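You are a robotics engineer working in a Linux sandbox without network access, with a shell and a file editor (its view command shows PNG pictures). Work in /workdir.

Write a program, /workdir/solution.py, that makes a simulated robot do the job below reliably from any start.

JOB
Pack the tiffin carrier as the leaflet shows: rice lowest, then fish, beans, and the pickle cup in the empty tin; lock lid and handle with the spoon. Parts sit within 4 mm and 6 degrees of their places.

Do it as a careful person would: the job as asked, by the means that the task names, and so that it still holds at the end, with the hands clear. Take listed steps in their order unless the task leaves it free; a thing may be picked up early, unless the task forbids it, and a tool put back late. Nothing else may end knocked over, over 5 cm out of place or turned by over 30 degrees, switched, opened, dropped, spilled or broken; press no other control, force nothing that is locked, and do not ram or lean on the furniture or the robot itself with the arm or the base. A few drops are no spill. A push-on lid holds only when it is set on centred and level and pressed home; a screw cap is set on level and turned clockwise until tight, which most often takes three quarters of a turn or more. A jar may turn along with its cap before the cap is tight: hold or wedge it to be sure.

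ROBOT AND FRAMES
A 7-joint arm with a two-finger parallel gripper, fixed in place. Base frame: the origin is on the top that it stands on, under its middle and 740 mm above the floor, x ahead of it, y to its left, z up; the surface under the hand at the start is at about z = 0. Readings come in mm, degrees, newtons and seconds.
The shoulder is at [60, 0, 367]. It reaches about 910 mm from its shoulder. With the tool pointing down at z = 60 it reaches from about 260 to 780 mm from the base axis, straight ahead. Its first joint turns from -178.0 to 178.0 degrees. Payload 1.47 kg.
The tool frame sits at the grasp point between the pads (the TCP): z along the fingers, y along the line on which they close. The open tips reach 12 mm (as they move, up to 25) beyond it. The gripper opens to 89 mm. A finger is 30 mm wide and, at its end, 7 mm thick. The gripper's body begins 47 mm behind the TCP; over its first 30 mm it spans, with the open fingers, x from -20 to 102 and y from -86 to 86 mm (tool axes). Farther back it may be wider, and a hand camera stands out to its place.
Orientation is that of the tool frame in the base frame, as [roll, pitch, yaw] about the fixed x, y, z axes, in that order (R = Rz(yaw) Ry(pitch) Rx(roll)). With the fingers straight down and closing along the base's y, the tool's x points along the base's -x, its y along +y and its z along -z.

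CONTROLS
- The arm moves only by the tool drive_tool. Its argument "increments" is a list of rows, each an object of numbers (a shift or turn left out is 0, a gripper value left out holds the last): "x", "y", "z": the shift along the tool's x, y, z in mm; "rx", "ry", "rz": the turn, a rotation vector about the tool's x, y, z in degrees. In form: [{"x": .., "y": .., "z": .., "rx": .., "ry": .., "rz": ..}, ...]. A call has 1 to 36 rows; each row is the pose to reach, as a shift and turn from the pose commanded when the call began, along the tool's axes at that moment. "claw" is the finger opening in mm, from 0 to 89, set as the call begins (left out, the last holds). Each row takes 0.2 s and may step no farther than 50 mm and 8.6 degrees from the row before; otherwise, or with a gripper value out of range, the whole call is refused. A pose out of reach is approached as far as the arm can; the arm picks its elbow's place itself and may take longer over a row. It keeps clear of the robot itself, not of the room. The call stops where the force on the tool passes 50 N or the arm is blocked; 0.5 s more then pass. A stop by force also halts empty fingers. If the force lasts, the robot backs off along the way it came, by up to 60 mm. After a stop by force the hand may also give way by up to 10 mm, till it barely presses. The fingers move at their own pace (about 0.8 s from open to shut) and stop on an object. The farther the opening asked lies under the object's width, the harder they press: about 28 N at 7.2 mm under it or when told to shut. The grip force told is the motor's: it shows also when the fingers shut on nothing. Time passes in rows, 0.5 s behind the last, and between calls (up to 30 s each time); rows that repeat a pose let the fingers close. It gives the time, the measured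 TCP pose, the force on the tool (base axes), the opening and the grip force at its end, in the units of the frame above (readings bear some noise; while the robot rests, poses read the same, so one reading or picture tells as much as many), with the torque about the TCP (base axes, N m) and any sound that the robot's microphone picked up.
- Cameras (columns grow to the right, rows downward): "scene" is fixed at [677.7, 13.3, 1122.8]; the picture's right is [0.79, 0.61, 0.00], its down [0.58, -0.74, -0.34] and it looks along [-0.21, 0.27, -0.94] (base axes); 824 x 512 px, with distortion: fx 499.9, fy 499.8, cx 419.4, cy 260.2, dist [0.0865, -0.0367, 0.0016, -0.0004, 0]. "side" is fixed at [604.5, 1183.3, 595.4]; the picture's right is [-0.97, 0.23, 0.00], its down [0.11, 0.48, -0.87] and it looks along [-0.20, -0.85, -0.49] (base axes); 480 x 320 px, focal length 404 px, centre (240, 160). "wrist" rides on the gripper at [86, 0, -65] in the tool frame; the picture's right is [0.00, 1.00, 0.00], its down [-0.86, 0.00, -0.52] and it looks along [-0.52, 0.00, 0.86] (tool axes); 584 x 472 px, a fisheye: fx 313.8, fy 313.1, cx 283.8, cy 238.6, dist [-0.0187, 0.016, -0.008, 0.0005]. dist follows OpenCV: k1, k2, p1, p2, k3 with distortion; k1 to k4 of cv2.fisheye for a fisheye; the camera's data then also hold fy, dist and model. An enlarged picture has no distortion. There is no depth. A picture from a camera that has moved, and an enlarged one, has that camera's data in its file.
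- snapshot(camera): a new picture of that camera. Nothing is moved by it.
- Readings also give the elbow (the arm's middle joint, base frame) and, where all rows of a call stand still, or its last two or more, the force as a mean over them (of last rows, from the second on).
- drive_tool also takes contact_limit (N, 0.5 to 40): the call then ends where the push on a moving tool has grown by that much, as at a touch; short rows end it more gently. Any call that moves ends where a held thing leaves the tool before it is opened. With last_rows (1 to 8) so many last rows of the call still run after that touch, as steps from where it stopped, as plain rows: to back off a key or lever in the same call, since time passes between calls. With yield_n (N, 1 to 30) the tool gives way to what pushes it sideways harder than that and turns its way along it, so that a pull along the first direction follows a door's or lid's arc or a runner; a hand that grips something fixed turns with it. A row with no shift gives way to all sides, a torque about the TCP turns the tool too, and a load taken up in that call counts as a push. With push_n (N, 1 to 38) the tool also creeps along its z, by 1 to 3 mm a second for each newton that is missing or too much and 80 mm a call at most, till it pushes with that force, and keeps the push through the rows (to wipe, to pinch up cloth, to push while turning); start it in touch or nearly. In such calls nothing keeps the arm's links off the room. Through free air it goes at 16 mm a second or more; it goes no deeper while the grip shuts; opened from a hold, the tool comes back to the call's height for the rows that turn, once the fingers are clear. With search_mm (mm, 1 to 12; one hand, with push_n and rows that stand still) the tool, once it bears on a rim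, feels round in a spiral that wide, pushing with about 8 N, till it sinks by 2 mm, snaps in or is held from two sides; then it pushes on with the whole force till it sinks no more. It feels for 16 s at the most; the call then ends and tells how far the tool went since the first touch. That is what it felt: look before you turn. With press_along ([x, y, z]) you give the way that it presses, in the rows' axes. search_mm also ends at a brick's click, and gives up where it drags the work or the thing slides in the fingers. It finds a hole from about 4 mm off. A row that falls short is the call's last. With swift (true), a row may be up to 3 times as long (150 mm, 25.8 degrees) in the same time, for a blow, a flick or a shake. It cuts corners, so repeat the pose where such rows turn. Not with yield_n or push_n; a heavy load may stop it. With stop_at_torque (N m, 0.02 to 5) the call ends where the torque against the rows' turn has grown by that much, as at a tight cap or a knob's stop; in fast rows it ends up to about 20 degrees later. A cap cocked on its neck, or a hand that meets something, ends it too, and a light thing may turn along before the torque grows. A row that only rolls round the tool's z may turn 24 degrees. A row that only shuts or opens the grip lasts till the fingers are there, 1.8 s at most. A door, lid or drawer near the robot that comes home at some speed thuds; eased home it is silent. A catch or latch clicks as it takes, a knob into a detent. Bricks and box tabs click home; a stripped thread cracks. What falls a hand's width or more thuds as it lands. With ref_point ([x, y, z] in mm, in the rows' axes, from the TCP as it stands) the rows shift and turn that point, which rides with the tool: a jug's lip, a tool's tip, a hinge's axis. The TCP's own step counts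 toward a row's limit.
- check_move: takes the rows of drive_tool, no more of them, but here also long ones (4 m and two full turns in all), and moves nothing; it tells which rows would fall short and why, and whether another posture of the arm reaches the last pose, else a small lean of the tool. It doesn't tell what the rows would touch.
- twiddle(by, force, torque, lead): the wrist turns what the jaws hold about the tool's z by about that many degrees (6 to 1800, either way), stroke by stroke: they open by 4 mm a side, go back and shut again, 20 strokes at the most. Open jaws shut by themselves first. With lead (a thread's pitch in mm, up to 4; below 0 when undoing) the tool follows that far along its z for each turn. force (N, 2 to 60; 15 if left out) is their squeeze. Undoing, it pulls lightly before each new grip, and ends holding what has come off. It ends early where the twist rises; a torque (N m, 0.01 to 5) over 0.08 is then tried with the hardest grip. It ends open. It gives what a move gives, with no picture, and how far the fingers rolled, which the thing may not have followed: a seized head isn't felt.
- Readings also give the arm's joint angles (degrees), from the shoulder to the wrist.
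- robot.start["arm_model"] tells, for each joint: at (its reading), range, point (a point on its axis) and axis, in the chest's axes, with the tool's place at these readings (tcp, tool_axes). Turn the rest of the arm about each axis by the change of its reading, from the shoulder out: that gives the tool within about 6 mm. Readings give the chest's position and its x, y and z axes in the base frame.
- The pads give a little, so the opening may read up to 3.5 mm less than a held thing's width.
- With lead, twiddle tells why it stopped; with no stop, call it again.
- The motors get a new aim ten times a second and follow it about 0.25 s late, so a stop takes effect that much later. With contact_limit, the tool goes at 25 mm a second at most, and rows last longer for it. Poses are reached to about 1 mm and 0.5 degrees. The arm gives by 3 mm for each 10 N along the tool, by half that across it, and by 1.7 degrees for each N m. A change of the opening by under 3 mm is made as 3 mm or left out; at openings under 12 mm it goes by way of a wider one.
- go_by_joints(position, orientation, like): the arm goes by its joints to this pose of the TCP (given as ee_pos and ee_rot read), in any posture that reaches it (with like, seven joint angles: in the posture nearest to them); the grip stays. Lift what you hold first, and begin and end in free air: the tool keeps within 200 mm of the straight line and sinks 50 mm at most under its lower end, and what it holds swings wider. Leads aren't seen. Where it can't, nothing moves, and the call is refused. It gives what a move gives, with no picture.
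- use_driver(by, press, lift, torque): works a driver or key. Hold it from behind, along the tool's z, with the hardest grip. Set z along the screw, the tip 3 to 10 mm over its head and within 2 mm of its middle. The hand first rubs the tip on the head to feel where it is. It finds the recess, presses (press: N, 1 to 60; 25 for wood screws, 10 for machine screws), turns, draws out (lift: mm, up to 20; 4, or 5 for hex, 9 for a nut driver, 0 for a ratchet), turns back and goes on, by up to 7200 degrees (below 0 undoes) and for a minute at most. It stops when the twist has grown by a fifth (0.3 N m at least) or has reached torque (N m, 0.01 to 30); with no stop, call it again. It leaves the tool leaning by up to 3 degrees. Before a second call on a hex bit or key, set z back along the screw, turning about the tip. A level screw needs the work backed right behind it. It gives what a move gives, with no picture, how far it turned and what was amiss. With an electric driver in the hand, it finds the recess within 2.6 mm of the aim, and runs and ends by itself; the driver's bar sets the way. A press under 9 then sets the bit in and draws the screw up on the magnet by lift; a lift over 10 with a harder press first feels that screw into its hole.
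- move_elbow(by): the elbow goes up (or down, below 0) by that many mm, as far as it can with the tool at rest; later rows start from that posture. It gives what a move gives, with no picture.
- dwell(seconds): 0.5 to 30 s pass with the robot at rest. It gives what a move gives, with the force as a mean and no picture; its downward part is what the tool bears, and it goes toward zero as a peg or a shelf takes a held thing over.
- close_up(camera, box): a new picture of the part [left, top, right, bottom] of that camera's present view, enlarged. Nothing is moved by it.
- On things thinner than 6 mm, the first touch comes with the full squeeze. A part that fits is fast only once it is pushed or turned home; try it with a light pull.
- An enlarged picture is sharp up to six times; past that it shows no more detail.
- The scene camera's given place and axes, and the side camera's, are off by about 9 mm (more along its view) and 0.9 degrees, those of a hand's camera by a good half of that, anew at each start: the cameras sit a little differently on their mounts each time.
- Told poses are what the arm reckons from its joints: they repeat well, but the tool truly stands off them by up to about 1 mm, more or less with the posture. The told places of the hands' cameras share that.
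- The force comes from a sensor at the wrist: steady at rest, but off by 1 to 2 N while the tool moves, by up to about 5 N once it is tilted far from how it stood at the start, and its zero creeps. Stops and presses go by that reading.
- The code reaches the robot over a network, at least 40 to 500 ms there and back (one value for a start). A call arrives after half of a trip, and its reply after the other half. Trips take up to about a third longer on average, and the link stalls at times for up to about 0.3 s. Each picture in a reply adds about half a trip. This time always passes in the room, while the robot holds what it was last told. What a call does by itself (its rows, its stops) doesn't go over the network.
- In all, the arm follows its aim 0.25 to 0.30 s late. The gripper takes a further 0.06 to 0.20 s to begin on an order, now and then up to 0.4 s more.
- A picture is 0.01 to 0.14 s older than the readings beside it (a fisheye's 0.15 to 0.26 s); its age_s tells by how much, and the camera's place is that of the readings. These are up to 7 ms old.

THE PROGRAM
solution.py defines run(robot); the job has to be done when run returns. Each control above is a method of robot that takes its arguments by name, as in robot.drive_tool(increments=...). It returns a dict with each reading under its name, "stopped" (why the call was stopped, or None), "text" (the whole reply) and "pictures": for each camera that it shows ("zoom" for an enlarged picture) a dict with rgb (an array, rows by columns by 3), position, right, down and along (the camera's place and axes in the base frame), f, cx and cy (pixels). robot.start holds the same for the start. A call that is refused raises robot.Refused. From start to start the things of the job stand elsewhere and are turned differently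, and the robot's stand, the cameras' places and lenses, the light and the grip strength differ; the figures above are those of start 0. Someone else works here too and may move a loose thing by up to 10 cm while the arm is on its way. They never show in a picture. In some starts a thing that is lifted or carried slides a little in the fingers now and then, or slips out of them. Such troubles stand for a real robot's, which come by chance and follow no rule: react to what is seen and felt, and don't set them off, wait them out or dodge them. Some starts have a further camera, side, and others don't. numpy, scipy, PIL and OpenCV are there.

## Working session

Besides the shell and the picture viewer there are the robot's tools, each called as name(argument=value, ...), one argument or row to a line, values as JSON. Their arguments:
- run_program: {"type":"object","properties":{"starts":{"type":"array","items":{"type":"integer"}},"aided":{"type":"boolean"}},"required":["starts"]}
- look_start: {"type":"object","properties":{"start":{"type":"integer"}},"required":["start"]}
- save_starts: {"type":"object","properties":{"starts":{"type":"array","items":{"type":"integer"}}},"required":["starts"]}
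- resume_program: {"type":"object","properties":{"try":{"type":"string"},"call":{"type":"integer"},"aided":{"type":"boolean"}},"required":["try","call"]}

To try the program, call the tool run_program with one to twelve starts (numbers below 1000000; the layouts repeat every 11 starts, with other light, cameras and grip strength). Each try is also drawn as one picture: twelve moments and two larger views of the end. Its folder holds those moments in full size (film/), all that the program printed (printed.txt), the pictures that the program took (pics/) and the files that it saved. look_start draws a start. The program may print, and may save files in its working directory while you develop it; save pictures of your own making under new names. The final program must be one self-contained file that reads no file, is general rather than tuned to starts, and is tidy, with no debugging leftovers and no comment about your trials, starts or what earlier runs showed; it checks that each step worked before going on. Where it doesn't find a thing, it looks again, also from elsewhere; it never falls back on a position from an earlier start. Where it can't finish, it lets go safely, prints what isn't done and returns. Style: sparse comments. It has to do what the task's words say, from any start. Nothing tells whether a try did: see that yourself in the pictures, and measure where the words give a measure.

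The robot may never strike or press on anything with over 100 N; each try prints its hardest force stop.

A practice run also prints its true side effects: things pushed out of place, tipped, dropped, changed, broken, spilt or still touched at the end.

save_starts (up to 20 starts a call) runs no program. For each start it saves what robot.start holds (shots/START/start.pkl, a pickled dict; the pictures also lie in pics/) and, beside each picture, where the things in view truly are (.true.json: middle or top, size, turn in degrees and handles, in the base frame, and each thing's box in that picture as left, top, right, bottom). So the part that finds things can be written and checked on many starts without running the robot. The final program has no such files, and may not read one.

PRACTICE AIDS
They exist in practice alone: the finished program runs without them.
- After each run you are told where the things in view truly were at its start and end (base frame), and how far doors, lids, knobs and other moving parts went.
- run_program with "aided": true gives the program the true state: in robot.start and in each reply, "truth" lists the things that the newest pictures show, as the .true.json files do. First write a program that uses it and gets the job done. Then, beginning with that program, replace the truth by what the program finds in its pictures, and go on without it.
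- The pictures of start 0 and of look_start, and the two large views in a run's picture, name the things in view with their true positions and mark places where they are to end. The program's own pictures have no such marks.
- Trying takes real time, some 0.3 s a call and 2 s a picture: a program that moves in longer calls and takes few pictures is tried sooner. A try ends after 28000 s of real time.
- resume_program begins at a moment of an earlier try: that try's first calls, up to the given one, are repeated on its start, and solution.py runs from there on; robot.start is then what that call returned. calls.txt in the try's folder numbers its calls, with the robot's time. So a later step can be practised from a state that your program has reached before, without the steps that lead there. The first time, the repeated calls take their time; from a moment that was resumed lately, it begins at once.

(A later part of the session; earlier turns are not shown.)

```bash
cd /workdir; cat runs/018_start12/log.txt | cut -c1-220 | sed -n '/take cup/,$p' | head -90; ls runs/018_start12 | head; cat runs/018_start12/printed.txt
```

```text
[181 416] take cup polar [-49.  391.7  29.  -11.    0.    0. ] grip [  0.   0.  29. -60.   0. 180.]
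[184 421] measure cup v66 0.68 [ 317.8 -296.1    0.7    0. ] ([318.0, -296.0], 0.0, -68.0, 0)
[191 433] grasp cup v67 0.71 d=0.7 off [ 0.3  0.5  0.   0.8 -0.   0. ] at [ 317.2 -296.1   20.4    0.1   -0.4    0.6] ([317.0, -296.0], 20.0, -68.0, 0) F [-0.6 -0.3 -1.1] w 47.6
[193 440] measure frame v68 0.64 [440.9 -19.1  -0.9 138.5] ([442.0, -19.0], 0.0, -41.0, 0)
[194 440] grasp cup v69 0.72 d=0.7 off [ 0.5  0.2 -0.4  0.3 -0.3  0. ] at [407.5 -84.5 236.8  48.4   0.6  -0.3] ([407.0, -84.0], 236.0, -20.0, 1) F [-0.2  0.  -0.9] w 47.6
[198 447] grasp cup v70 0.73 d=0.4 off [ 0.8  0.3 -0.6  0.3 -0.2  0. ] at [441.  -19.1 222.5  48.4  -0.2  -0. ] ([440.0, -19.0], 221.0, -20.0, 1) F [-0.2 -0.4 -1. ] w 47.6
[204 462]   ! drive_tool stopped in row 8: the force on the tool changed by as much as was asked; the commanded pose now lies on the row's line, as far along as the tool got [] [439.7, -19.2, 158.6] F [-0.4, -0.4, 0.2] w
[204 462] let go cup [  0.1   0.6 130.2 -90.1  -0.2   0.1] F [-0.4 -0.4  0.2] q [-18.   2.  15. 147.  -1.  31.  10.]
[208 470] measure frame v71 0.73 [440.7 -19.2  -0.  138.5] ([442.0, -19.0], 0.0, -41.0, 0)
[209 470] seat v72 0.64 [ 1.4  1.6  0.  -0.2  0.2  0. ]
[211 475] measure frame v73 0.64 [441.3 -19.7   0.2 138.7] ([442.0, -19.0], 0.0, -41.0, 0)
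[213 475] search v74 fisheye lid 0.25 handle 0.91 spoon 0.93 rest 0.60 leaflet 0.06
[213 475] search v75 radial lid 0.82 handle 0.80 spoon 0.94 rest 0.56 leaflet 0.59
[213 475] survey {'frame': ([441.0, -20.0], 139)}
[215 493]    move_elbow [-73. -27. -23. 164.   6.  39. -83.]
[216 493] search v76 fisheye lid 0.84
[217 493] measure lid v77 0.85 [ 150.9 -311.7    0.5   48.8] ([151.0, -312.0], 0.0, -131.0, 0)
[217 493] take lid polar [-73.7 324.7  39.    2.6   0.    0. ] grip [   0.   -0.   39. -120.    0.  180.]
[220 500] measure lid v78 0.85 [ 151.1 -311.3    0.4   48.8] ([151.0, -312.0], 0.0, -131.0, 0)
[227 511] grasp lid v79 0.86 d=0.5 off [-0.1  0.3 -0.1  0.3 -0.1  0. ] at [ 151.2 -311.    20.5   48.7   -0.2   -0.1] ([151.0, -311.0], 20.0, -131.0, 0) F [-0.3  0.1 -1. ] w 17.6
[228 520]   ! drive_tool stopped in row 22: the held thing left the tool; the commanded pose is now the measured one [] [372.9, -141.5, 236.4] F [0.1, 0.0, -0.8] w 0.0 q [-48. -18.  24. 150.  10.  47. -35.]
[228 520] Trouble: the arm was stopped.
[228 520] let go lid [-29.2 137.  197.5 -15.8   0.2   0.1] F [ 0.1  0.  -0.8] q [-48. -18.  24. 150.  10.  47. -35.]
[232 526] measure frame v80 0.64 [441.7 -19.8   0.1 138.4] ([442.0, -19.0], 0.0, -41.0, 0)
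[234 526] search v81 fisheye lid 0.82 handle 0.90 spoon 0.92 rest 0.60 leaflet 0.06
[234 526] search v82 radial lid 0.25 handle 0.80 spoon 0.94 rest 0.56 leaflet 0.59
[234 526] survey {'frame': ([442.0, -20.0], 138)}
[236 542] search v83 fisheye lid 0.84
[237 542] measure lid v84 0.87 [ 354.7 -147.4    0.4  162.7] ([355.0, -148.0], 0.0, -17.0, 0)
[237 542] take lid polar [-26.6 329.5  39.    9.3   0.    0. ] grip [ -0.  -0.  39. 180.   0. 180.]
[240 548] measure lid v85 0.86 [ 354.4 -147.3    0.3  162.7] ([355.0, -148.0], 0.0, -17.0, 0)
[246 559] grasp lid v86 0.80 d=0.9 off [ 0.5 -0.   0.3 -0.1 -0.4  0.2] at [ 354.1 -147.1   19.4  162.6   -0.4    0.1] ([355.0, -147.0], 20.0, -17.0, 0) F [ 0.2 -0.1 -1.2] w 17.6
[247 563]   ! drive_tool stopped in row 7: the held thing left the tool; the commanded pose is now the measured one [] [331.2, -149.0, 148.1] F [-0.2, 0.1, -0.3] w 0.0 q [-44.  -9.  16. 162.   6.  27.   1.]
[247 563] Trouble: the arm was stopped.
[247 563] let go lid [ -3.5 169.9 108.8   8.1  -0.1  -0. ] F [-0.2  0.1 -0.3] q [-44.  -9.  16. 162.   6.  27.   1.]
[251 570] measure frame v87 0.64 [441.5 -19.8   0.1 138.4] ([442.0, -19.0], 0.0, -41.0, 0)
[253 570] search v88 fisheye lid 0.57 handle 0.92 spoon 0.93 rest 0.59 leaflet 0.06
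[253 570] search v89 radial lid 0.30 handle 0.80 spoon 0.94 rest 0.56 leaflet 0.59
[253 570] survey {'frame': ([441.0, -20.0], 138)}
[255 586] search v90 fisheye lid 0.83
[256 586] measure lid v91 0.88 [ 321.7 -167.8    0.2  146. ] ([322.0, -168.0], 0.0, -34.0, 0)
[256 586] take lid polar [-32.7 310.9  39.   28.7   0.    0. ] grip [   0.   -0.   39. -150.    0. -180.]
[259 592] measure lid v92 0.88 [ 321.5 -167.9    0.1  146. ] ([322.0, -168.0], 0.0, -34.0, 0)
[266 604] grasp lid v93 0.85 d=1.4 off [ 0.7 -0.   0.9  0.   0.   0.3] at [ 322.  -168.    19.7  145.9   -0.     0.1] ([323.0, -168.0], 20.0, -34.0, 0) F [ 0.  -0.2 -1.4] w 17.6
[268 610] measure frame v94 0.63 [440.9 -19.4  -0.6 138.5] ([442.0, -19.0], 0.0, -41.0, 0)
[269 610] grasp lid v95 0.80 d=0.7 off [ 0.6  0.5  0.9 -0.  -0.   0.2] at [409.6 -85.3 236.6 138.5  -0.    0.2] ([411.0, -85.0], 237.0, -42.0, 0) F [-0.1 -0.3 -1.5] w 17.6
[273 618] grasp lid v96 0.79 d=0.4 off [ 0.7  0.2  0.9  0.  -0.   0.3] at [441.1 -19.  222.2 138.4  -0.1   0.1] ([442.0, -19.0], 222.0, -42.0, 0) F [ 0.2 -0.1 -1.2] w 17.6
[279 631]   ! drive_tool stopped in row 10: the force on the tool changed by as much as was asked; the commanded pose now lies on the row's line, as far along as the tool got [] [440.8, -19.2, 202.2] F [-0.2, -0.5, 0.0] 
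[279 631] let go lid [ -0.3  -0.3 162.3   0.2  -0.3   0. ] F [-0.2 -0.5  0. ] q [-20.  -5.  17. 145.   2.  40.   6.]
[283 639] measure frame v97 0.67 [441.  -19.6  -0.2 138.1] ([442.0, -19.0], 0.0, -42.0, 0)
[284 639] seat v98 0.83 [ 0.2  0.1 -0.1  0.3 -0.1 -0.9]
[286 644] measure frame v99 0.65 [441.5 -19.9   0.  138.1] ([442.0, -19.0], 0.0, -42.0, 0)
[288 644] search v100 fisheye handle 0.91 spoon 0.93 rest 0.59 leaflet 0.06
[288 644] search v101 radial handle 0.81 spoon 0.94 rest 0.56 leaflet 0.59
[288 644] survey {'frame': ([441.0, -20.0], 138)}
[290 661] search v102 fisheye handle 0.86
[291 661] measure handle v103 0.65 [675.3 307.5  -0.1   1.9] ([676.0, 308.0], 0.0, -178.0, 0)
[291 661] take handle polar [ 26.6 687.9  60.  -24.6   0.    0. ] grip [  0.   0.  60.   0.   0. 180.]
[294 667] measure handle v104 0.64 [675.7 307.9  -0.    1.8] ([676.0, 308.0], 0.0, -178.0, 0)
[300 678]   x check_grasp the handle slipped out
[300 678] Trouble: the handle slipped out.
[300 678] let go handle [  44.4 -402.3   24.  -136.1    0.     0.2] F [ 0.3 -0.4  3. ] q [ 18.  64.  15.  60. -16.  58.  31.]
[304 690] measure frame v105 0.64 [441.5 -20.1   0.2 138. ] ([442.0, -19.0], 0.0, -42.0, 0)
[306 690] search v106 fisheye handle 0.92 spoon 0.93 rest 0.60 leaflet 0.06
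[306 690] search v107 radial handle 0.82 spoon 0.94 rest 0.56 leaflet 0.60
[306 690] survey {'frame': ([442.0, -20.0], 138)}
[308 707] search v108 fisheye handle 0.87
[309 707] measure handle v109 0.64 [678.3 308.5  -0.1   2. ] ([679.0, 309.0], 0.0, -178.0, 0)
[309 707] take handle polar [ 26.5 691.   60.  -24.5   0.    0. ] grip [  0.   0.  60.   0.   0. 180.]
[312 713] measure handle v110 0.64 [678.8 309.2  -0.3   1.7] ([679.0, 309.0], 0.0, -178.0, 0)
[319 725] grasp handle v111 0.63 d=1.8 off [ 1.1 -0.4  0.7 -1.  -0.7  0.2] at [678.6 309.3  19.9   1.9   0.8  -0.5] ([679.0, 309.0], 20.0, -178.0, 0) F [ 0.4 -0.3 -1. ] w 16.8
[320 733]   ! drive_tool stopped in row 22: the held thing left the tool; the commanded pose is now the measured one ['heard: thud'] [473.6, 46.3, 296.4] F [-0.3, -0.2, 0.1] w 0.0 q [  2.  -9.   4. 132.   1.  55.  48.]
[320 733] Trouble: the arm was stopped.
[320 733] let go handle [  19.2  -71.4  235.8 -179.9   -0.3    0.1] F [-0.3 -0.2  0.1] q [  2.  -9.   4. 132.   1.  55.  48.]
[324 740] measure frame v112 0.63 [441.3 -20.2   0.1 138. ] ([442.0, -19.0], 0.0, -42.0, 0)
[326 740] search v113 fisheye handle 0.35 spoon 0.93 rest 0.60 leaflet 0.06
[326 740] search v114 radial handle 0.39 spoon 0.94 rest 0.56 leaflet 0.60
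[326 740] survey {'frame': ([441.0, -20.0], 138)}
[328 756] search v115 fisheye handle 0.38
[329 756] measure handle v116 0.17 [451.7  40.    0.    4.5] ([470.0, 61.0], -4.0, 159.0, 96)
[330 756] measure handle v117 0.11 [103.1  37.    0.1 105.5] ([470.0, 61.0], -4.0, 159.0, 96)
[332 763] measure frame v118 0.64 [441.4 -19.6  -0.4 138. ] ([442.0, -19.0], 0.0, -42.0, 0)
[334 763] search v119 fisheye handle 0.36 spoon 0.93 rest 0.60 leaflet 0.07
[334 763] search v120 radial handle 0.38 spoon 0.94 rest 0.56 leaflet 0.59
[336 778] measure frame v121 0.67 [440.6 -19.4   0.4 138.6] ([442.0, -19.0], 0.0, -42.0, 0)
[338 778] search v122 fisheye handle 0.33 spoon 0.66 rest 0.20 leaflet 0.28
[338 778] search v123 radial handle 0.40 spoon 0.94 rest 0.56 leaflet 0.50
[340 794] measure frame v124 0.74 [441.3 -21.4   0.3 138.1] ([442.0, -19.0], 0.0, -42.0, 0)
[342 794] search v125 fisheye handle 0.42 spoon 0.92 rest 0.53 leaflet 0.04
[342 794] search v126 radial handle 0.55 spoon 0.94 rest 0.56 leaflet 0.56
calls.txt
film
film.png
log.txt
pics
printed.txt
solution.py
v001.pkl
v002.pkl
v003.pkl
Trouble: the arm was stopped.
Trouble: the arm was stopped.
Trouble: the handle slipped out.
Trouble: the arm was stopped.
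Trouble: the handle is not to be seen.
Trouble: the handle is not to be seen.
Trouble: the handle is not to be seen.
Trouble: the handle is not to be seen.
Trouble: the handle is not to be seen.
Trouble: the handle is not to be seen.
Not done (the handle is not to be seen): handle, spoon
```

View /workdir/start0/pics/000_scene.png

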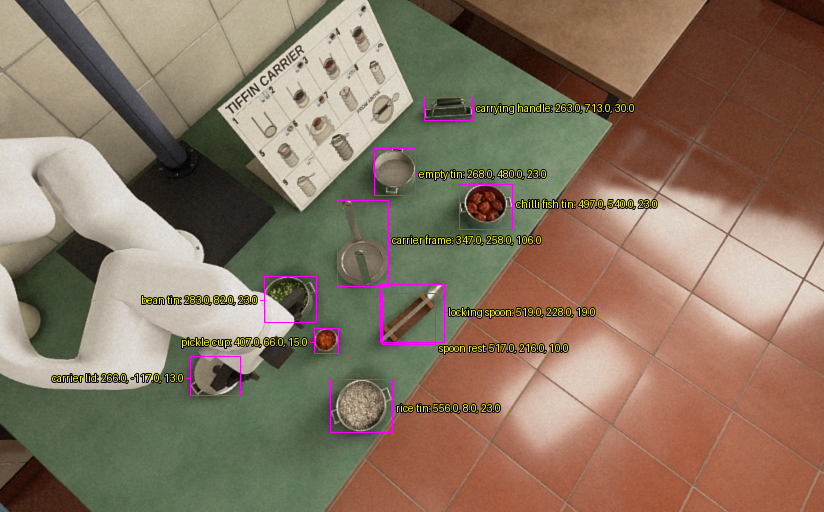

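```bash
cd /workdir; cat dev/slips.py; for b in 013 014 015 016 018; do echo == $b; python3 dev/slips.py $b; done 2>&1 | cut -c1-200 | head -120
```

```text
import glob,re,sys
from collections import Counter
takes=Counter(); outs=Counter()
for f in sorted(f for a in sys.argv[1:] for f in glob.glob(f'/workdir/runs/{a}*/log.txt')):
    cur=None; out=[]
    for l in open(f):
        m=re.match(r'\[(\d+) (\d+)\] (.*)',l)
        if not m: continue
        t=m[3]
        if t.startswith('take'): cur=t.split()[1]; takes[cur]+=1; t0=None; out.append(cur[0:2])
        if t.startswith('grasp'):
            if t0 is None: t0=int(m[2])
            d=float(re.search(r'd=([\d.]+)',t)[1])
            if d>5: out.append(f'[slide {d}]')
        if 'left the tool' in t:
            p=re.findall(r'\[([-\d., ]+)\]',t)[0]; outs[cur]+=1
            out.append(f'[OUT z={p.split(",")[2]}]')
    print(f[14:-8],' '.join(out))
print(takes,outs)
== 013
Counter() Counter()
== 014
014_start2 
Counter() Counter()
== 015
015_start0 ri fi [OUT z= 74.5] fi [OUT z= 157.6] fi be em cu cu cu cu [OUT z= 186.9] cu
015_start1 ri fi be em [OUT z= 198.3] em cu li li [OUT z= 349.3] li [OUT z= 136.4] li [slide 19.2] li [OUT z= 359.9]
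015_start10 ri fi be em cu li ha sp
015_start2 ri fi be em cu cu cu cu cu [OUT z= 181.2]
015_start3 ri fi be em cu
015_start4 ri fi be em cu li ha sp
015_start5 ri fi be em cu [OUT z= 56.5] cu cu [slide 6.9] cu cu
015_start6 ri fi be [OUT z= 74.7] be [slide 19.2] em [slide 6.1] cu li ha [slide 5.3] sp
015_start7 ri fi be [slide 6.0] em [slide 8.8] cu [OUT z= 126.6] cu li ha sp [slide 16.1]
015_start8 
015_start9 ri fi be em cu cu cu cu cu
Counter({'cup': 27, 'fish': 12, 'beans': 11, 'empty': 11, 'rice': 10, 'lid': 9, 'handle': 4, 'spoon': 4}) Counter({'cup': 4, 'lid': 3, 'fish': 2, 'empty': 1, 'beans': 1})
== 016
016_start0 ri fi be em cu [OUT z= 282.2] cu li ha [slide 5.4] sp
016_start1 ri fi be em cu [OUT z= 74.7] cu li ha sp [slide 16.2] [OUT z= 248.6]
016_start15 ri fi be em cu li ha sp [slide 5.6]
016_start2 ri fi [slide 7.5] be em [slide 14.2] cu li ha sp
016_start3 ri fi be em cu li ha sp
016_start5 ri fi be em cu [OUT z= 56.8] cu li ha [slide 5.5] sp [slide 22.5] [slide 11.6]
016_start8 ri fi be em cu [slide 5.2] [OUT z= 269.2]
016_start9 ri fi be be em cu li ha sp
Counter({'cup': 11, 'beans': 9, 'rice': 8, 'fish': 8, 'empty': 8, 'lid': 7, 'handle': 7, 'spoon': 7}) Counter({'cup': 4, 'spoon': 1})
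== 018
018_start11 ri [slide 6.8] fi [slide 5.8] be em cu li ha sp
018_start12 ri fi be em cu li [OUT z= 236.4] li [OUT z= 148.1] li ha ha [OUT z= 296.4]
018_start13 ri fi be
018_start14 ri fi be be em cu li ha sp
018_start16 ri fi be be [slide 5.3] em cu cu cu cu cu cu cu cu cu
018_start17 ri fi be [slide 5.9] em cu li ha sp [OUT z= 227.5]
018_start18 ri fi [slide 7.3] be em cu li ha sp
018_start19 ri fi be em cu li ha sp
018_start20 ri fi be em em cu li ha sp
018_start21 ri fi fi be em cu cu cu cu cu cu li ha sp
018_start26 ri fi be be em cu li ha sp [slide 6.0] [slide 5.1]
Counter({'cup': 23, 'beans': 14, 'fish': 12, 'rice': 11, 'empty': 11, 'lid': 11, 'handle': 10, 'spoon': 8}) Counter({'lid': 2, 'handle': 1, 'spoon': 1})
```

```bash
cd /workdir; cat runs/018_start12/calls.txt | sed -n 292,302p | cut -c1-300; ls dev; ls runs | tr '\n' ' '
```

```text
292 663.7 s drive_tool
293 666.6 s drive_tool
294 666.8 s close_up
295 668.3 s drive_tool
296 669.6 s drive_tool
297 670.9 s drive_tool
298 674.4 s drive_tool
299 676.5 s drive_tool
300 678.4 s drive_tool
301 681.0 s drive_tool
302 683.3 s drive_tool
build.py
bundle.py
cal.py
col.py
dbg.py
ex1.py
ex2.py
ex3.py
ex4.py
ex5.py
ex6.py
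ex7.py
ex_base.py
he5.npy
lay.py
meas.py
mont.py
r1.py
r2.py
r3.py
resume.py
slips.py
sol.py
src_013
src_015
t_coarse.py
t_edge.py
t_fit.py
t_han.py
t_han2.py
t_hand.py
t_l4.py
t_plan.py
t_plate.py
t_pre.py
t_rest.py
t_route.py
t_sight.py
t_sp.py
t_sp2.py
t_sp3.py
t_sp4.py
tv.py
vv.py
002_start1 003_start3 004_start3 005_start3 006_start10 007_start3 008_start4 011_start0 012_start0 012_start1 013_start0 013_start1 013_start2 013_start3 014_start2 015_start0 015_start1 015_start10 015_start2 015_start3 015_start4 015_start5 015_start6 015_start7 015_start8 015_start9 016_start0 016_start1 016_start15 016_start2 016_start3 016_start5 016_start8 016_start9 017_start0 017_start1 017_start2 017_start3 017_start5 017_start6 017_start7 017_start9 018_start11 018_start12 018_start13 018_start14 018_start16 018_start17 018_start18 018_start19 018_start20 018_start21 018_start26 
```

```bash
cd /workdir/dev; cat vv.py; python3 vv.py 018_start12 115 116 113:r 114:r; cat ../runs/017_start*/printed.txt | cut -c1-420
```

```text
import sys,pickle,glob; sys.path.insert(0,'/workdir/dev')
from tv import *
def loadv(run,n):
    d=pickle.load(open(sorted(glob.glob(f'/workdir/runs/{run}*/v{n:03d}.pkl'))[0],'rb'))
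    p=dict(d['pic']); p['rgb']=cv2.imdecode(p['rgb'],1)
    v=View(p,blockers=[Solid(*s) for s in d['blockers']]); v.camera=d['camera']; v.d=d
    for f in d['fits']:
        f['solids']=[Solid(*s) for s in f['solids']]; f['fit']=Fit(*f['fit'])
    return v
if __name__=='__main__':
    run=sys.argv[1]; ims=[]
    for a in sys.argv[2:]:
        n,_,i=a.partition(':'); v=loadv(run,int(n)); F=v.d['fits']
        k=min(760/v.size[0],620/v.size[1])
        if F and i!='r':
            f=F[int(i or -1)]; ims.append(overlay(v,f['edges'],f['solids'],f['fit'],k,f"v{n} {f['who'][0]}"))
            print(n,f['who'],show(f['guess']),show(f['fit'].pose),f['fit'].support)
        else: ims.append(cv2.resize(v.picture['rgb'][:,:,::-1],None,fx=k,fy=k,interpolation=cv2.INTER_CUBIC))
    tile(ims,min(len(ims),2),'/workdir/pics/o.png')
116 ['measure', 'new', 'spot', 'find', 'fetch'] [454.  40.   0.   0.   0.   0.] [451.73  39.98   0.03   4.45   0.     0.  ] 0.17458091619377533
cup: free 99 moved 38 tilt 0 z 15.0; cup: free 99 moved 5 tilt 0 z 15.0; cup: free 100 moved 7 tilt 0 z 15.0; lid: free 91 moved 10 tilt 0 z 13.0; spoon: free 75 moved 13 tilt 2 z 2.0; handle: free 69 moved 19 tilt 0 z 30.0; empty: free 91 moved 236 tilt 29 z 41.0; rice: free 73 moved 165 tilt 0 z 23.0
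cup: the place is out of reach; cup: the place is out of reach; cup: free 60 moved 271 tilt 0 z 15.0; lid: the place is out of reach; spoon: the place is out of reach; handle: free 58 moved 143 tilt 105 z 14.0; empty: the arm was stopped; rice: free 146 moved 230 tilt 0 z 23.0
cup: free 71 moved 105 tilt 90 z 29.0; lid: free 83 moved 20 tilt 0 z 13.0; spoon: the place is out of reach; handle: the place is out of reach; empty: free 74 moved 74 tilt 24 z 39.0; rice: free 138 moved 142 tilt 0 z 23.0
cup: free 77 moved 540 tilt 0 z 15.0; cup: slipped; cup: free 77 moved 534 tilt 0 z 15.0; cup: slipped; cup: free 72 moved 629 tilt 0 z 15.0; lid: free 73 moved 564 tilt 0 z 13.0; spoon: free 72 moved 359 tilt 0 z 19.0; handle: free 80 moved 86 tilt 0 z 30.0; empty: free 104 moved 75 tilt 0 z 23.0; rice: free 131 moved 36 tilt 0 z 23.0
cup: free 85 moved 21 tilt 0 z 15.0; cup: free 92 moved 67 tilt 0 z 15.0; cup: free 90 moved 21 tilt 0 z 15.0; lid: free 52 moved 24 tilt 0 z 13.0; spoon: free 62 moved 7 tilt 2 z 2.0; handle: free 44 moved 51 tilt 105 z 14.0; empty: free 94 moved 146 tilt 22 z 38.0; rice: free 108 moved 108 tilt 0 z 23.0
cup: free 78 moved 174 tilt 175 z 21.0; lid: free 92 moved 4 tilt 0 z 13.0; spoon: free 65 moved 4 tilt 2 z 2.0; handle: free 58 moved 61 tilt 169 z 30.0; empty: free 68 moved 105 tilt 90 z 49.0; rice: free 102 moved 215 tilt 176 z 33.0
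cup: slipped; cup: free 113 moved 502 tilt 0 z 15.0; cup: free 114 moved 23 tilt 0 z 15.0; cup: free 109 moved 4 tilt 0 z 15.0; lid: free 96 moved 2 tilt 0 z 13.0; spoon: the place is out of reach; handle: free 91 moved 94 tilt 0 z 30.0; empty: free 118 moved 245 tilt 180 z 23.0; rice: free 110 moved 93 tilt 0 z 23.0
cup: free 93 moved 62 tilt 0 z -725.0; lid: free 72 moved 1131 tilt 0 z -727.0; spoon: free 70 moved 40 tilt 2 z 2.0; handle: free 65 moved 397 tilt 105 z -726.0; empty: free 108 moved 41 tilt 0 z 23.0; rice: free 115 moved 216 tilt 178 z 25.0
```

View /workdir/pics/o.png

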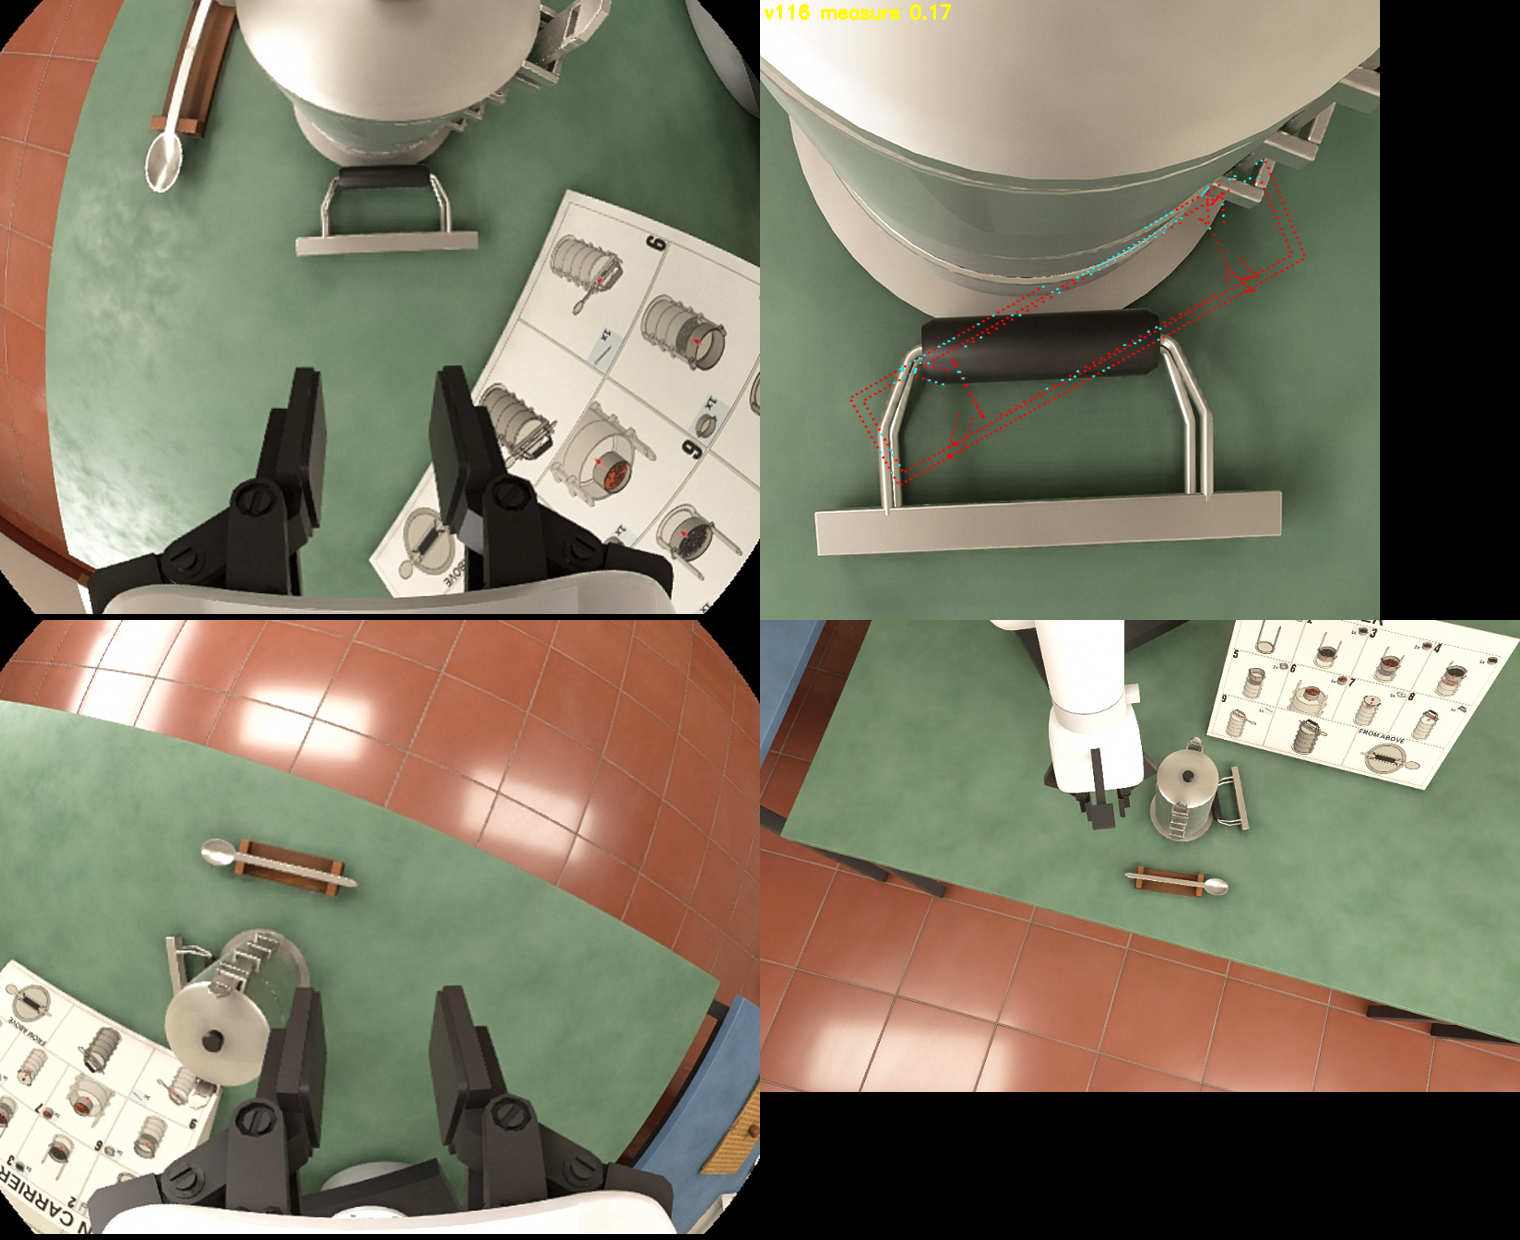

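```bash
cd /workdir; for r in 018_start16 018_start21; do sed -n '/take cup/,$p' runs/$r/log.txt | cut -c1-200 | sed 's/stopped in row \([0-9]*\): the force.*got/row \1/' | head -22; echo; done; grep -h -A3 "let go cup" runs/01[68]*/log.txt | grep -E "let go cup|seat" | cut -c1-90 | head -60
```

```text
[178 418] take cup polar [-11.7 455.4  29.   11.7   0.    0. ] grip [  0.   0.  29.   0.   0. 180.]
[181 424] measure cup v69 0.74 [506.  -92.3   0.1   0. ] ([506.0, -92.0], 0.0, 167.0, 0)
[185 431] grasp cup v70 0.77 d=0.5 off [-0.1  0.1  0.2 -0.7 -0.5 -0. ] at [505.2 -92.1  19.8   0.    0.5  -0.7] ([505.0, -92.0], 20.0, 167.0, 0) F [-0.3  0.1 -0.7] w 47.6
[187 439] measure frame v71 0.75 [355.3 260.3  -0.1  68.9] ([355.0, 261.0], 0.0, -111.0, 0)
[188 439] grasp cup v72 0.76 d=2.3 off [-1.8  0.5  0.8 -0.3  1.6 -0. ] at [384.9 192.3 266.4  39.   -2.1   0.6] ([385.0, 193.0], 266.0, -154.0, 1) F [-0.2  0.5 -0.5] w 47.6
[192 446] grasp cup v73 0.76 d=0.3 off [-2.   0.6  0.7 -0.4  1.6 -0. ] at [354.8 260.1 222.2  39.2   0.4  -0.2] ([356.0, 261.0], 222.0, -154.0, 2) F [ 0.   0.4 -0.6] w 47.6
[198 460]   ! drive_tool row 9 [] [357.3, 263.9, 159.3] F
[198 460] let go cup [  1.9  -0.2 129.7 -29.7   0.2  -0.2] F [-0.1  0.6 -0.9] q [ 61.   6. -19. 142.   4.  35.  -0.]
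[202 468] measure frame v74 0.74 [355.  260.8  -0.1  69. ] ([355.0, 261.0], 0.0, -111.0, 0)
[203 468] seat v75 0.67 [ 3.1 -1.4 -0.   0.   0.   0. ]
[203 468] take cup polar [ 41.5 397.1 158.   -2.5   0.    0. ] grip [  0.   0.  29. -30.   0. 180.]
[206 474] measure cup v76 0.73 [356.8 262.6 129.5  69. ] ([357.0, 263.0], 129.0, -153.0, 0)
[210 481]   ! drive_tool row 8 [] [356.9, 262.7, 180.5] F
[210 481] Trouble: the fingers met something at the cup.
[213 487] measure frame v77 0.73 [355.  260.7   0.2  69. ] ([355.0, 261.0], 0.0, -111.0, 0)
[214 487] seat v78 0.64 [ 3.2 -1.3 -0.   0.   0.  -0. ]
[214 487] take cup polar [ 41.5 397.2 158.   -2.6   0.    0. ] grip [  0.   0.  29. -30.   0. 180.]
[217 493] measure cup v79 0.74 [356.9 262.9 129.3  69. ] ([357.0, 263.0], 129.0, -153.0, 0)
[221 500]   ! drive_tool row 8 [] [357.6, 263.0, 180.3] F
[221 500] Trouble: the fingers met something at the cup.
[224 506] measure frame v80 0.72 [354.8 260.8   0.1  69. ] ([355.0, 261.0], 0.0, -111.0, 0)
[225 506] seat v81 0.65 [ 2.9 -1.5 -0.   0.   0.   0. ]

[179 447] take cup polar [-16.5 508.5  29.  -13.5   0.    0. ] grip [  0.   0.  29. -30.   0. 180.]
[182 452] measure cup v75 0.69 [ 549.  -144.6    0.5    0. ] ([549.0, -144.0], 0.0, 93.0, 0)
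[189 463] grasp cup v76 0.73 d=1.2 off [ 1.1  0.  -0.5  0.1 -0.3 -0. ] at [ 549.3 -144.7   19.7    0.     0.2    0.1] ([549.0, -144.0], 19.0, 93.0, 0) F [-0.4 -0.2  0.1] w 48.0
[191 472] measure frame v77 0.67 [368.8 171.2  -1.  104.4] ([369.0, 171.0], 0.0, -75.0, 0)
[192 472] grasp cup v78 0.70 d=2.8 off [-1.  -0.9  0.6 -1.2 -0.8 -0.1] at [423.2 103.1 266.5 104.2   0.9  -0.7] ([424.0, 104.0], 267.0, -163.0, 0) F [-0.1 -0.1  0. ] w 48.0
[196 479] grasp cup v79 0.66 d=0.5 off [-0.6 -1.1  0.5 -1.6 -0.5 -0.1] at [369.7 171.3 222.  104.2  -0.3  -0.2] ([370.0, 172.0], 222.0, -163.0, 2) F [-0.6  0.2  0.8] w 48.0
[202 492]   ! drive_tool row 8 [] [371.2, 171.4, 158.7] F
[202 492] let go cup [ -0.3  -1.2 129.3  -0.1  -0.2  -0.1] F [-0.5  0.2  2.3] q [-39.  -6.  68. 151.  13.  32. -56.]
[206 501]    move_elbow [ -2. -29.  27. 138.  14.  69. -12.]
[207 501] measure frame v80 0.69 [368.2 171.8  -0.7 104.4] ([369.0, 171.0], 0.0, -75.0, 0)
[208 501] seat v81 0.58 [ 0.  -2.4 -0.  -0.1 -0.   0. ]
[208 501] take cup polar [ 29.  355.2 158.   45.3  -0.   -0.1] grip [  0.   0.  29. -30.   0. 180.]
[211 507] measure cup v82 0.62 [369.5 171.2 129.  104.4] ([371.0, 172.0], 129.0, -163.0, 0)
[215 513]   ! drive_tool row 8 [] [368.6, 170.7, 180.2] F
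[215 513] Trouble: the fingers met something at the cup.
[218 518] measure frame v83 0.67 [368.  171.8  -0.8 104.4] ([369.0, 171.0], 0.0, -75.0, 0)
[219 518] seat v84 0.58 [ 0.  -2.7 -0.  -0.1 -0.   0. ]
[219 518] take cup polar [ 29.  355.2 158.   45.3  -0.1  -0.1] grip [  0.   0.  29. -30.   0. 180.]
[222 524] measure cup v85 0.61 [370.  172.3 129.5 104.4] ([371.0, 172.0], 129.0, -163.0, 0)
[223 527]   ! drive_tool row 8 [] [370.3, 172.6, 180.0] F
[223 527] Trouble: the fingers met something at the cup.
[226 532] measure frame v86 0.69 [368.2 171.7  -0.6 104.4] ([369.0, 171.0], 0.0, -75.0, 0)

[185 459] let go cup [ -32.5   78.1  246.1 -150.     0.2   -0.1] F [-0.4 -0.4  0.1] q [ 35
[217 526] let go cup [  -0.2    0.3  129.5 -150.1   -0.1   -0.1] F [-0.6  0.   0.4] q [ 42
[222 532] seat v79 0.60 [-0.7 -1.2 -0.   0.   0.  -0. ]
[173 425] let go cup [ -56.3  217.6   39.7 -118.3    0.1    0.2] F [0.6 0.5 0.6] q [-11.  
[210 504] let go cup [  0.1   0.5 130.2 -89.8   0.3   0. ] F [0.3 0.1 1.3] q [-26.   0.  2
[216 514] seat v77 0.63 [ 2.2  2.  -0.  -0.2  0.3  0. ]
[207 538] let go cup [ -0.5  -0.5 127.3 -60.4   0.1  -0.4] F [-0.3  0.2  3.1] q [-20.  18.
[212 545] seat v81 0.67 [ 1.2  0.4 -0.  -0.   0.  -0. ]
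[199 489] let go cup [ -0.5  -0.6 127.9 -89.9  -0.5  -0.2] F [-0.2  0.3  0.4] q [ 30.   2.
[204 496] seat v75 0.71 [ 2.4  1.1 -0.  -0.   0.   0. ]
[184 486] let go cup [  1.   -1.  129.5  -0.    0.5  -0.6] F [ 0.3 -0.4  0.4] q [-39.   3.
[189 494] seat v69 0.63 [ 0.6 -0.   0.   0.   0.   0. ]
[188 470] let go cup [-276.3 -265.6   20.8  -69.7    0.     0. ] F [ 0.2 -0.7  0.1] q [-19
[220 543] let go cup [  1.1   0.8 130.  -29.8  -0.4   0.1] F [ 0.1 -0.2  1.5] q [  5.   3.
[225 551] seat v79 0.73 [ 0.1  0.9  0.   0.  -0.   0. ]
[178 492] let go cup [ 28.9  94.9 228.6 -59.    0.    0.4] F [-0.8  0.2 -0.8] q [ -7. -16.
[207 496] let go cup [  0.   -0.7 129.5 -90.   -0.   -0.2] F [-0.1  0.3  0.1] q [  9.   1.
[212 504] seat v79 0.67 [ 0.4  0.4  0.  -0.1  0.  -0. ]
[189 445] let go cup [  -0.2   -0.6  129.5 -149.7   -0.1    1.1] F [0.3 0.2 0.4] q [ 52.  
[195 456] seat v69 0.71 [-0.1  0.5  0.  -0.  -0.  -0. ]
[204 462] let go cup [  0.1   0.6 130.2 -90.1  -0.2   0.1] F [-0.4 -0.4  0.2] q [-18.   2.
[209 470] seat v72 0.64 [ 1.4  1.6  0.  -0.2  0.2  0. ]
[215 604] let go cup [ -0.1   1.1 129.5  -0.    0.1  -0.7] F [-0.1  0.5  0.7] q [ 22.   3.
[220 613] seat v78 0.69 [-0.2 -0.1 -0.   0.  -0.   0. ]
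[198 460] let go cup [  1.9  -0.2 129.7 -29.7   0.2  -0.2] F [-0.1  0.6 -0.9] q [ 61.   6.
[203 468] seat v75 0.67 [ 3.1 -1.4 -0.   0.   0.   0. ]
[186 490] let go cup [ -0.   -0.4 129.  -89.8  -0.1  -1. ] F [-0.2  0.   0.5] q [ -6.   6.
[191 499] seat v70 0.64 [ 0.6 -0.1 -0.   0.   0.1  0. ]
[189 446] let go cup [  -0.1    0.6  128.6 -119.7   -0.    -0.1] F [-0.7  0.1 -0.3] q [ 50
[194 453] seat v70 0.62 [ 2.  -0.9  0.  -0.1  0.  -0. ]
[209 543] let go cup [ -0.8  -0.8 129.3 -60.2   0.4  -0.1] F [0.5 0.2 1.1] q [  4.  14. -2
[214 551] seat v78 0.62 [-1.3  0.  -0.  -0.  -0.   0. ]
[210 540] let go cup [ -0.3  -0.3 129.7 -90.2  -0.1   0.1] F [-0.4  0.5  0.5] q [ 13.   3.
[215 548] seat v81 0.61 [ 0.6  0.8 -0.  -0.  -0.   0. ]
[202 492] let go cup [ -0.3  -1.2 129.3  -0.1  -0.2  -0.1] F [-0.5  0.2  2.3] q [-39.  -6.
[208 501] seat v81 0.58 [ 0.  -2.4 -0.  -0.1 -0.   0. ]
[230 586] let go cup [ -0.7  -0.5 129.4 -59.8  -0.3   0.4] F [-0.5  0.4  0.5] q [-65.  24.
[235 593] seat v88 0.62 [-1.1 -0.   0.  -0.  -0.   0. ]
```

```bash
cd /workdir; sed -n '/take spoon/,$p' runs/018_start17/log.txt | cut -c1-200 | sed 's/stopped in row \([0-9]*\): the force.*got/row \1/' | head -24; grep -n "measure spoon" runs/018_start17/log.txt | cut -c1-150 | tail -22
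```

```text
[269 695] take spoon polar [ -0.8 534.1  34.4  56.    7.8  -0.2] grip [ 74.3   0.   20.9   0.    8.  180. ]
[272 710]    move_elbow [ 22.  40. -22. 107.  12.  40. -60.]
[273 710] measure spoon v102 0.83 [551.9 -69.1  13.8  55.2   0.1  -0.1] ([553.0, -68.0], 15.0, 55.0, 0)
[280 723] grasp spoon v103 0.79 d=1.5 off [ 0.2  0.1 -0.2 -0.  -0.3  0.4] at [551.7 -68.7  33.7  54.8   0.2   0.1] ([553.0, -67.0], 35.0, 55.0, 0) F [ 0.1  0.1 -0.6] w 28.8
[282 733] measure frame v104 0.62 [470.1  60.6  -0.7 156.2] ([469.0, 60.0], 0.0, -24.0, 0)
[283 733] grasp spoon v105 0.76 d=1.1 off [ 0.4  0.3  0.1 -0.  -0.1  0.4] at [516.1 203.3 202.1 -23.7  -0.    0.1] ([518.0, 203.0], 203.0, -24.0, 0) F [ 0.2  0.  -0.5] w 28.8
[284 739]   ! drive_tool stopped in row 9: the held thing left the tool; the commanded pose is now the measured one [] [667.7, 55.1, 227.5] F [0.2, -0.2, -0.3] w 0.0 q [ 23.  42. -28.  77.  22.  74.  
[284 739] Trouble: the arm was stopped.
[284 739] let go spoon [-109.1  -76.8  206.4  178.    -0.    -0.2] F [ 0.2 -0.2 -0.3] q [ 23.  42. -28.  77.  22.  74.  17.]
[288 747] measure frame v106 0.66 [468.5  59.2  -0.2 156.2] ([469.0, 60.0], 0.0, -24.0, 0)
[290 747] search v107 fisheye spoon 0.86 rest 0.91 leaflet 0.04
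[290 747] search v108 radial spoon 0.92 rest 0.49 leaflet 0.51
[290 747] survey {'frame': ([469.0, 59.0], 156), 'spoon': ([650.0, 44.0], 160)}
[292 762] search v109 fisheye spoon 0.86
[293 762] measure spoon v110 0.55 [651.9  50.2  -7.9 160.6  -4.    0.3] ([650.0, 51.0], 0.0, 160.0, 180)
[294 762] search v111 fisheye rest 0.59
[295 762] measure rest v112 0.76 [546.2 -78.1  -0.2  55.1] ([546.0, -78.0], 0.0, 55.0, 0)
[297 772] search v113 fisheye rest 0.89
[298 772] measure rest v114 0.85 [545.7 -78.   -0.3  55.1] ([546.0, -78.0], 0.0, 55.0, 0)
[298 772] Trouble: the spoon is out of reach.
[301 779] measure frame v115 0.66 [468.3  59.   -0.3 156.3] ([469.0, 60.0], 0.0, -24.0, 0)
[303 779] search v116 fisheye spoon 0.86 rest 0.91 leaflet 0.04
[303 779] search v117 radial spoon 0.91 rest 0.52 leaflet 0.55
[303 779] survey {'frame': ([468.0, 59.0], 156)}
127:[267 695] measure spoon v99 0.86 [551.7 -68.1  13.3  55.2  -0.2  -0.2] ([553.0, -68.0], 15.0, 55.0, 0)
132:[273 710] measure spoon v102 0.83 [551.9 -69.1  13.8  55.2   0.1  -0.1] ([553.0, -68.0], 15.0, 55.0, 0)
144:[293 762] measure spoon v110 0.55 [651.9  50.2  -7.9 160.6  -4.    0.3] ([650.0, 51.0], 0.0, 160.0, 180)
155:[306 794] measure spoon v119 0.53 [654.1  49.5  -3.9 160.2  -1.9  -0.5] ([650.0, 51.0], 0.0, 160.0, 180)
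166:[319 827] measure spoon v128 0.54 [651.8  50.1  -8.3 160.5  -4.    0.1] ([650.0, 51.0], 0.0, 160.0, 180)
177:[332 859] measure spoon v137 0.52 [653.7  49.8  -4.  160.2  -2.   -0.6] ([650.0, 51.0], 0.0, 160.0, 180)
188:[345 892] measure spoon v146 0.54 [650.4  50.4  -5.7 160.6  -2.5   0.2] ([650.0, 51.0], 0.0, 160.0, 180)
199:[358 924] measure spoon v155 0.54 [653.7  49.6  -3.9 160.2  -1.8  -0.5] ([650.0, 51.0], 0.0, 160.0, 180)
211:[372 958] measure spoon v164 0.54 [651.7  50.1  -8.2 160.6  -3.9   0.6] ([650.0, 51.0], 0.0, 160.0, 180)
```

```bash
cd /workdir/dev; python3 vv.py 018_start17 110:r 110 99:r 102:r; cp ../pics/o.png ../pics/o1.png; python3 vv.py 016_start8 74:r
```

```text
110 ['fit_best', 'measure', 'new', 'spot', 'find'] [651.91  50.21  -7.46 160.62  -3.79   0.28] [651.89  50.22  -7.86 160.64  -3.96   0.32] 0.5515712580146487
```

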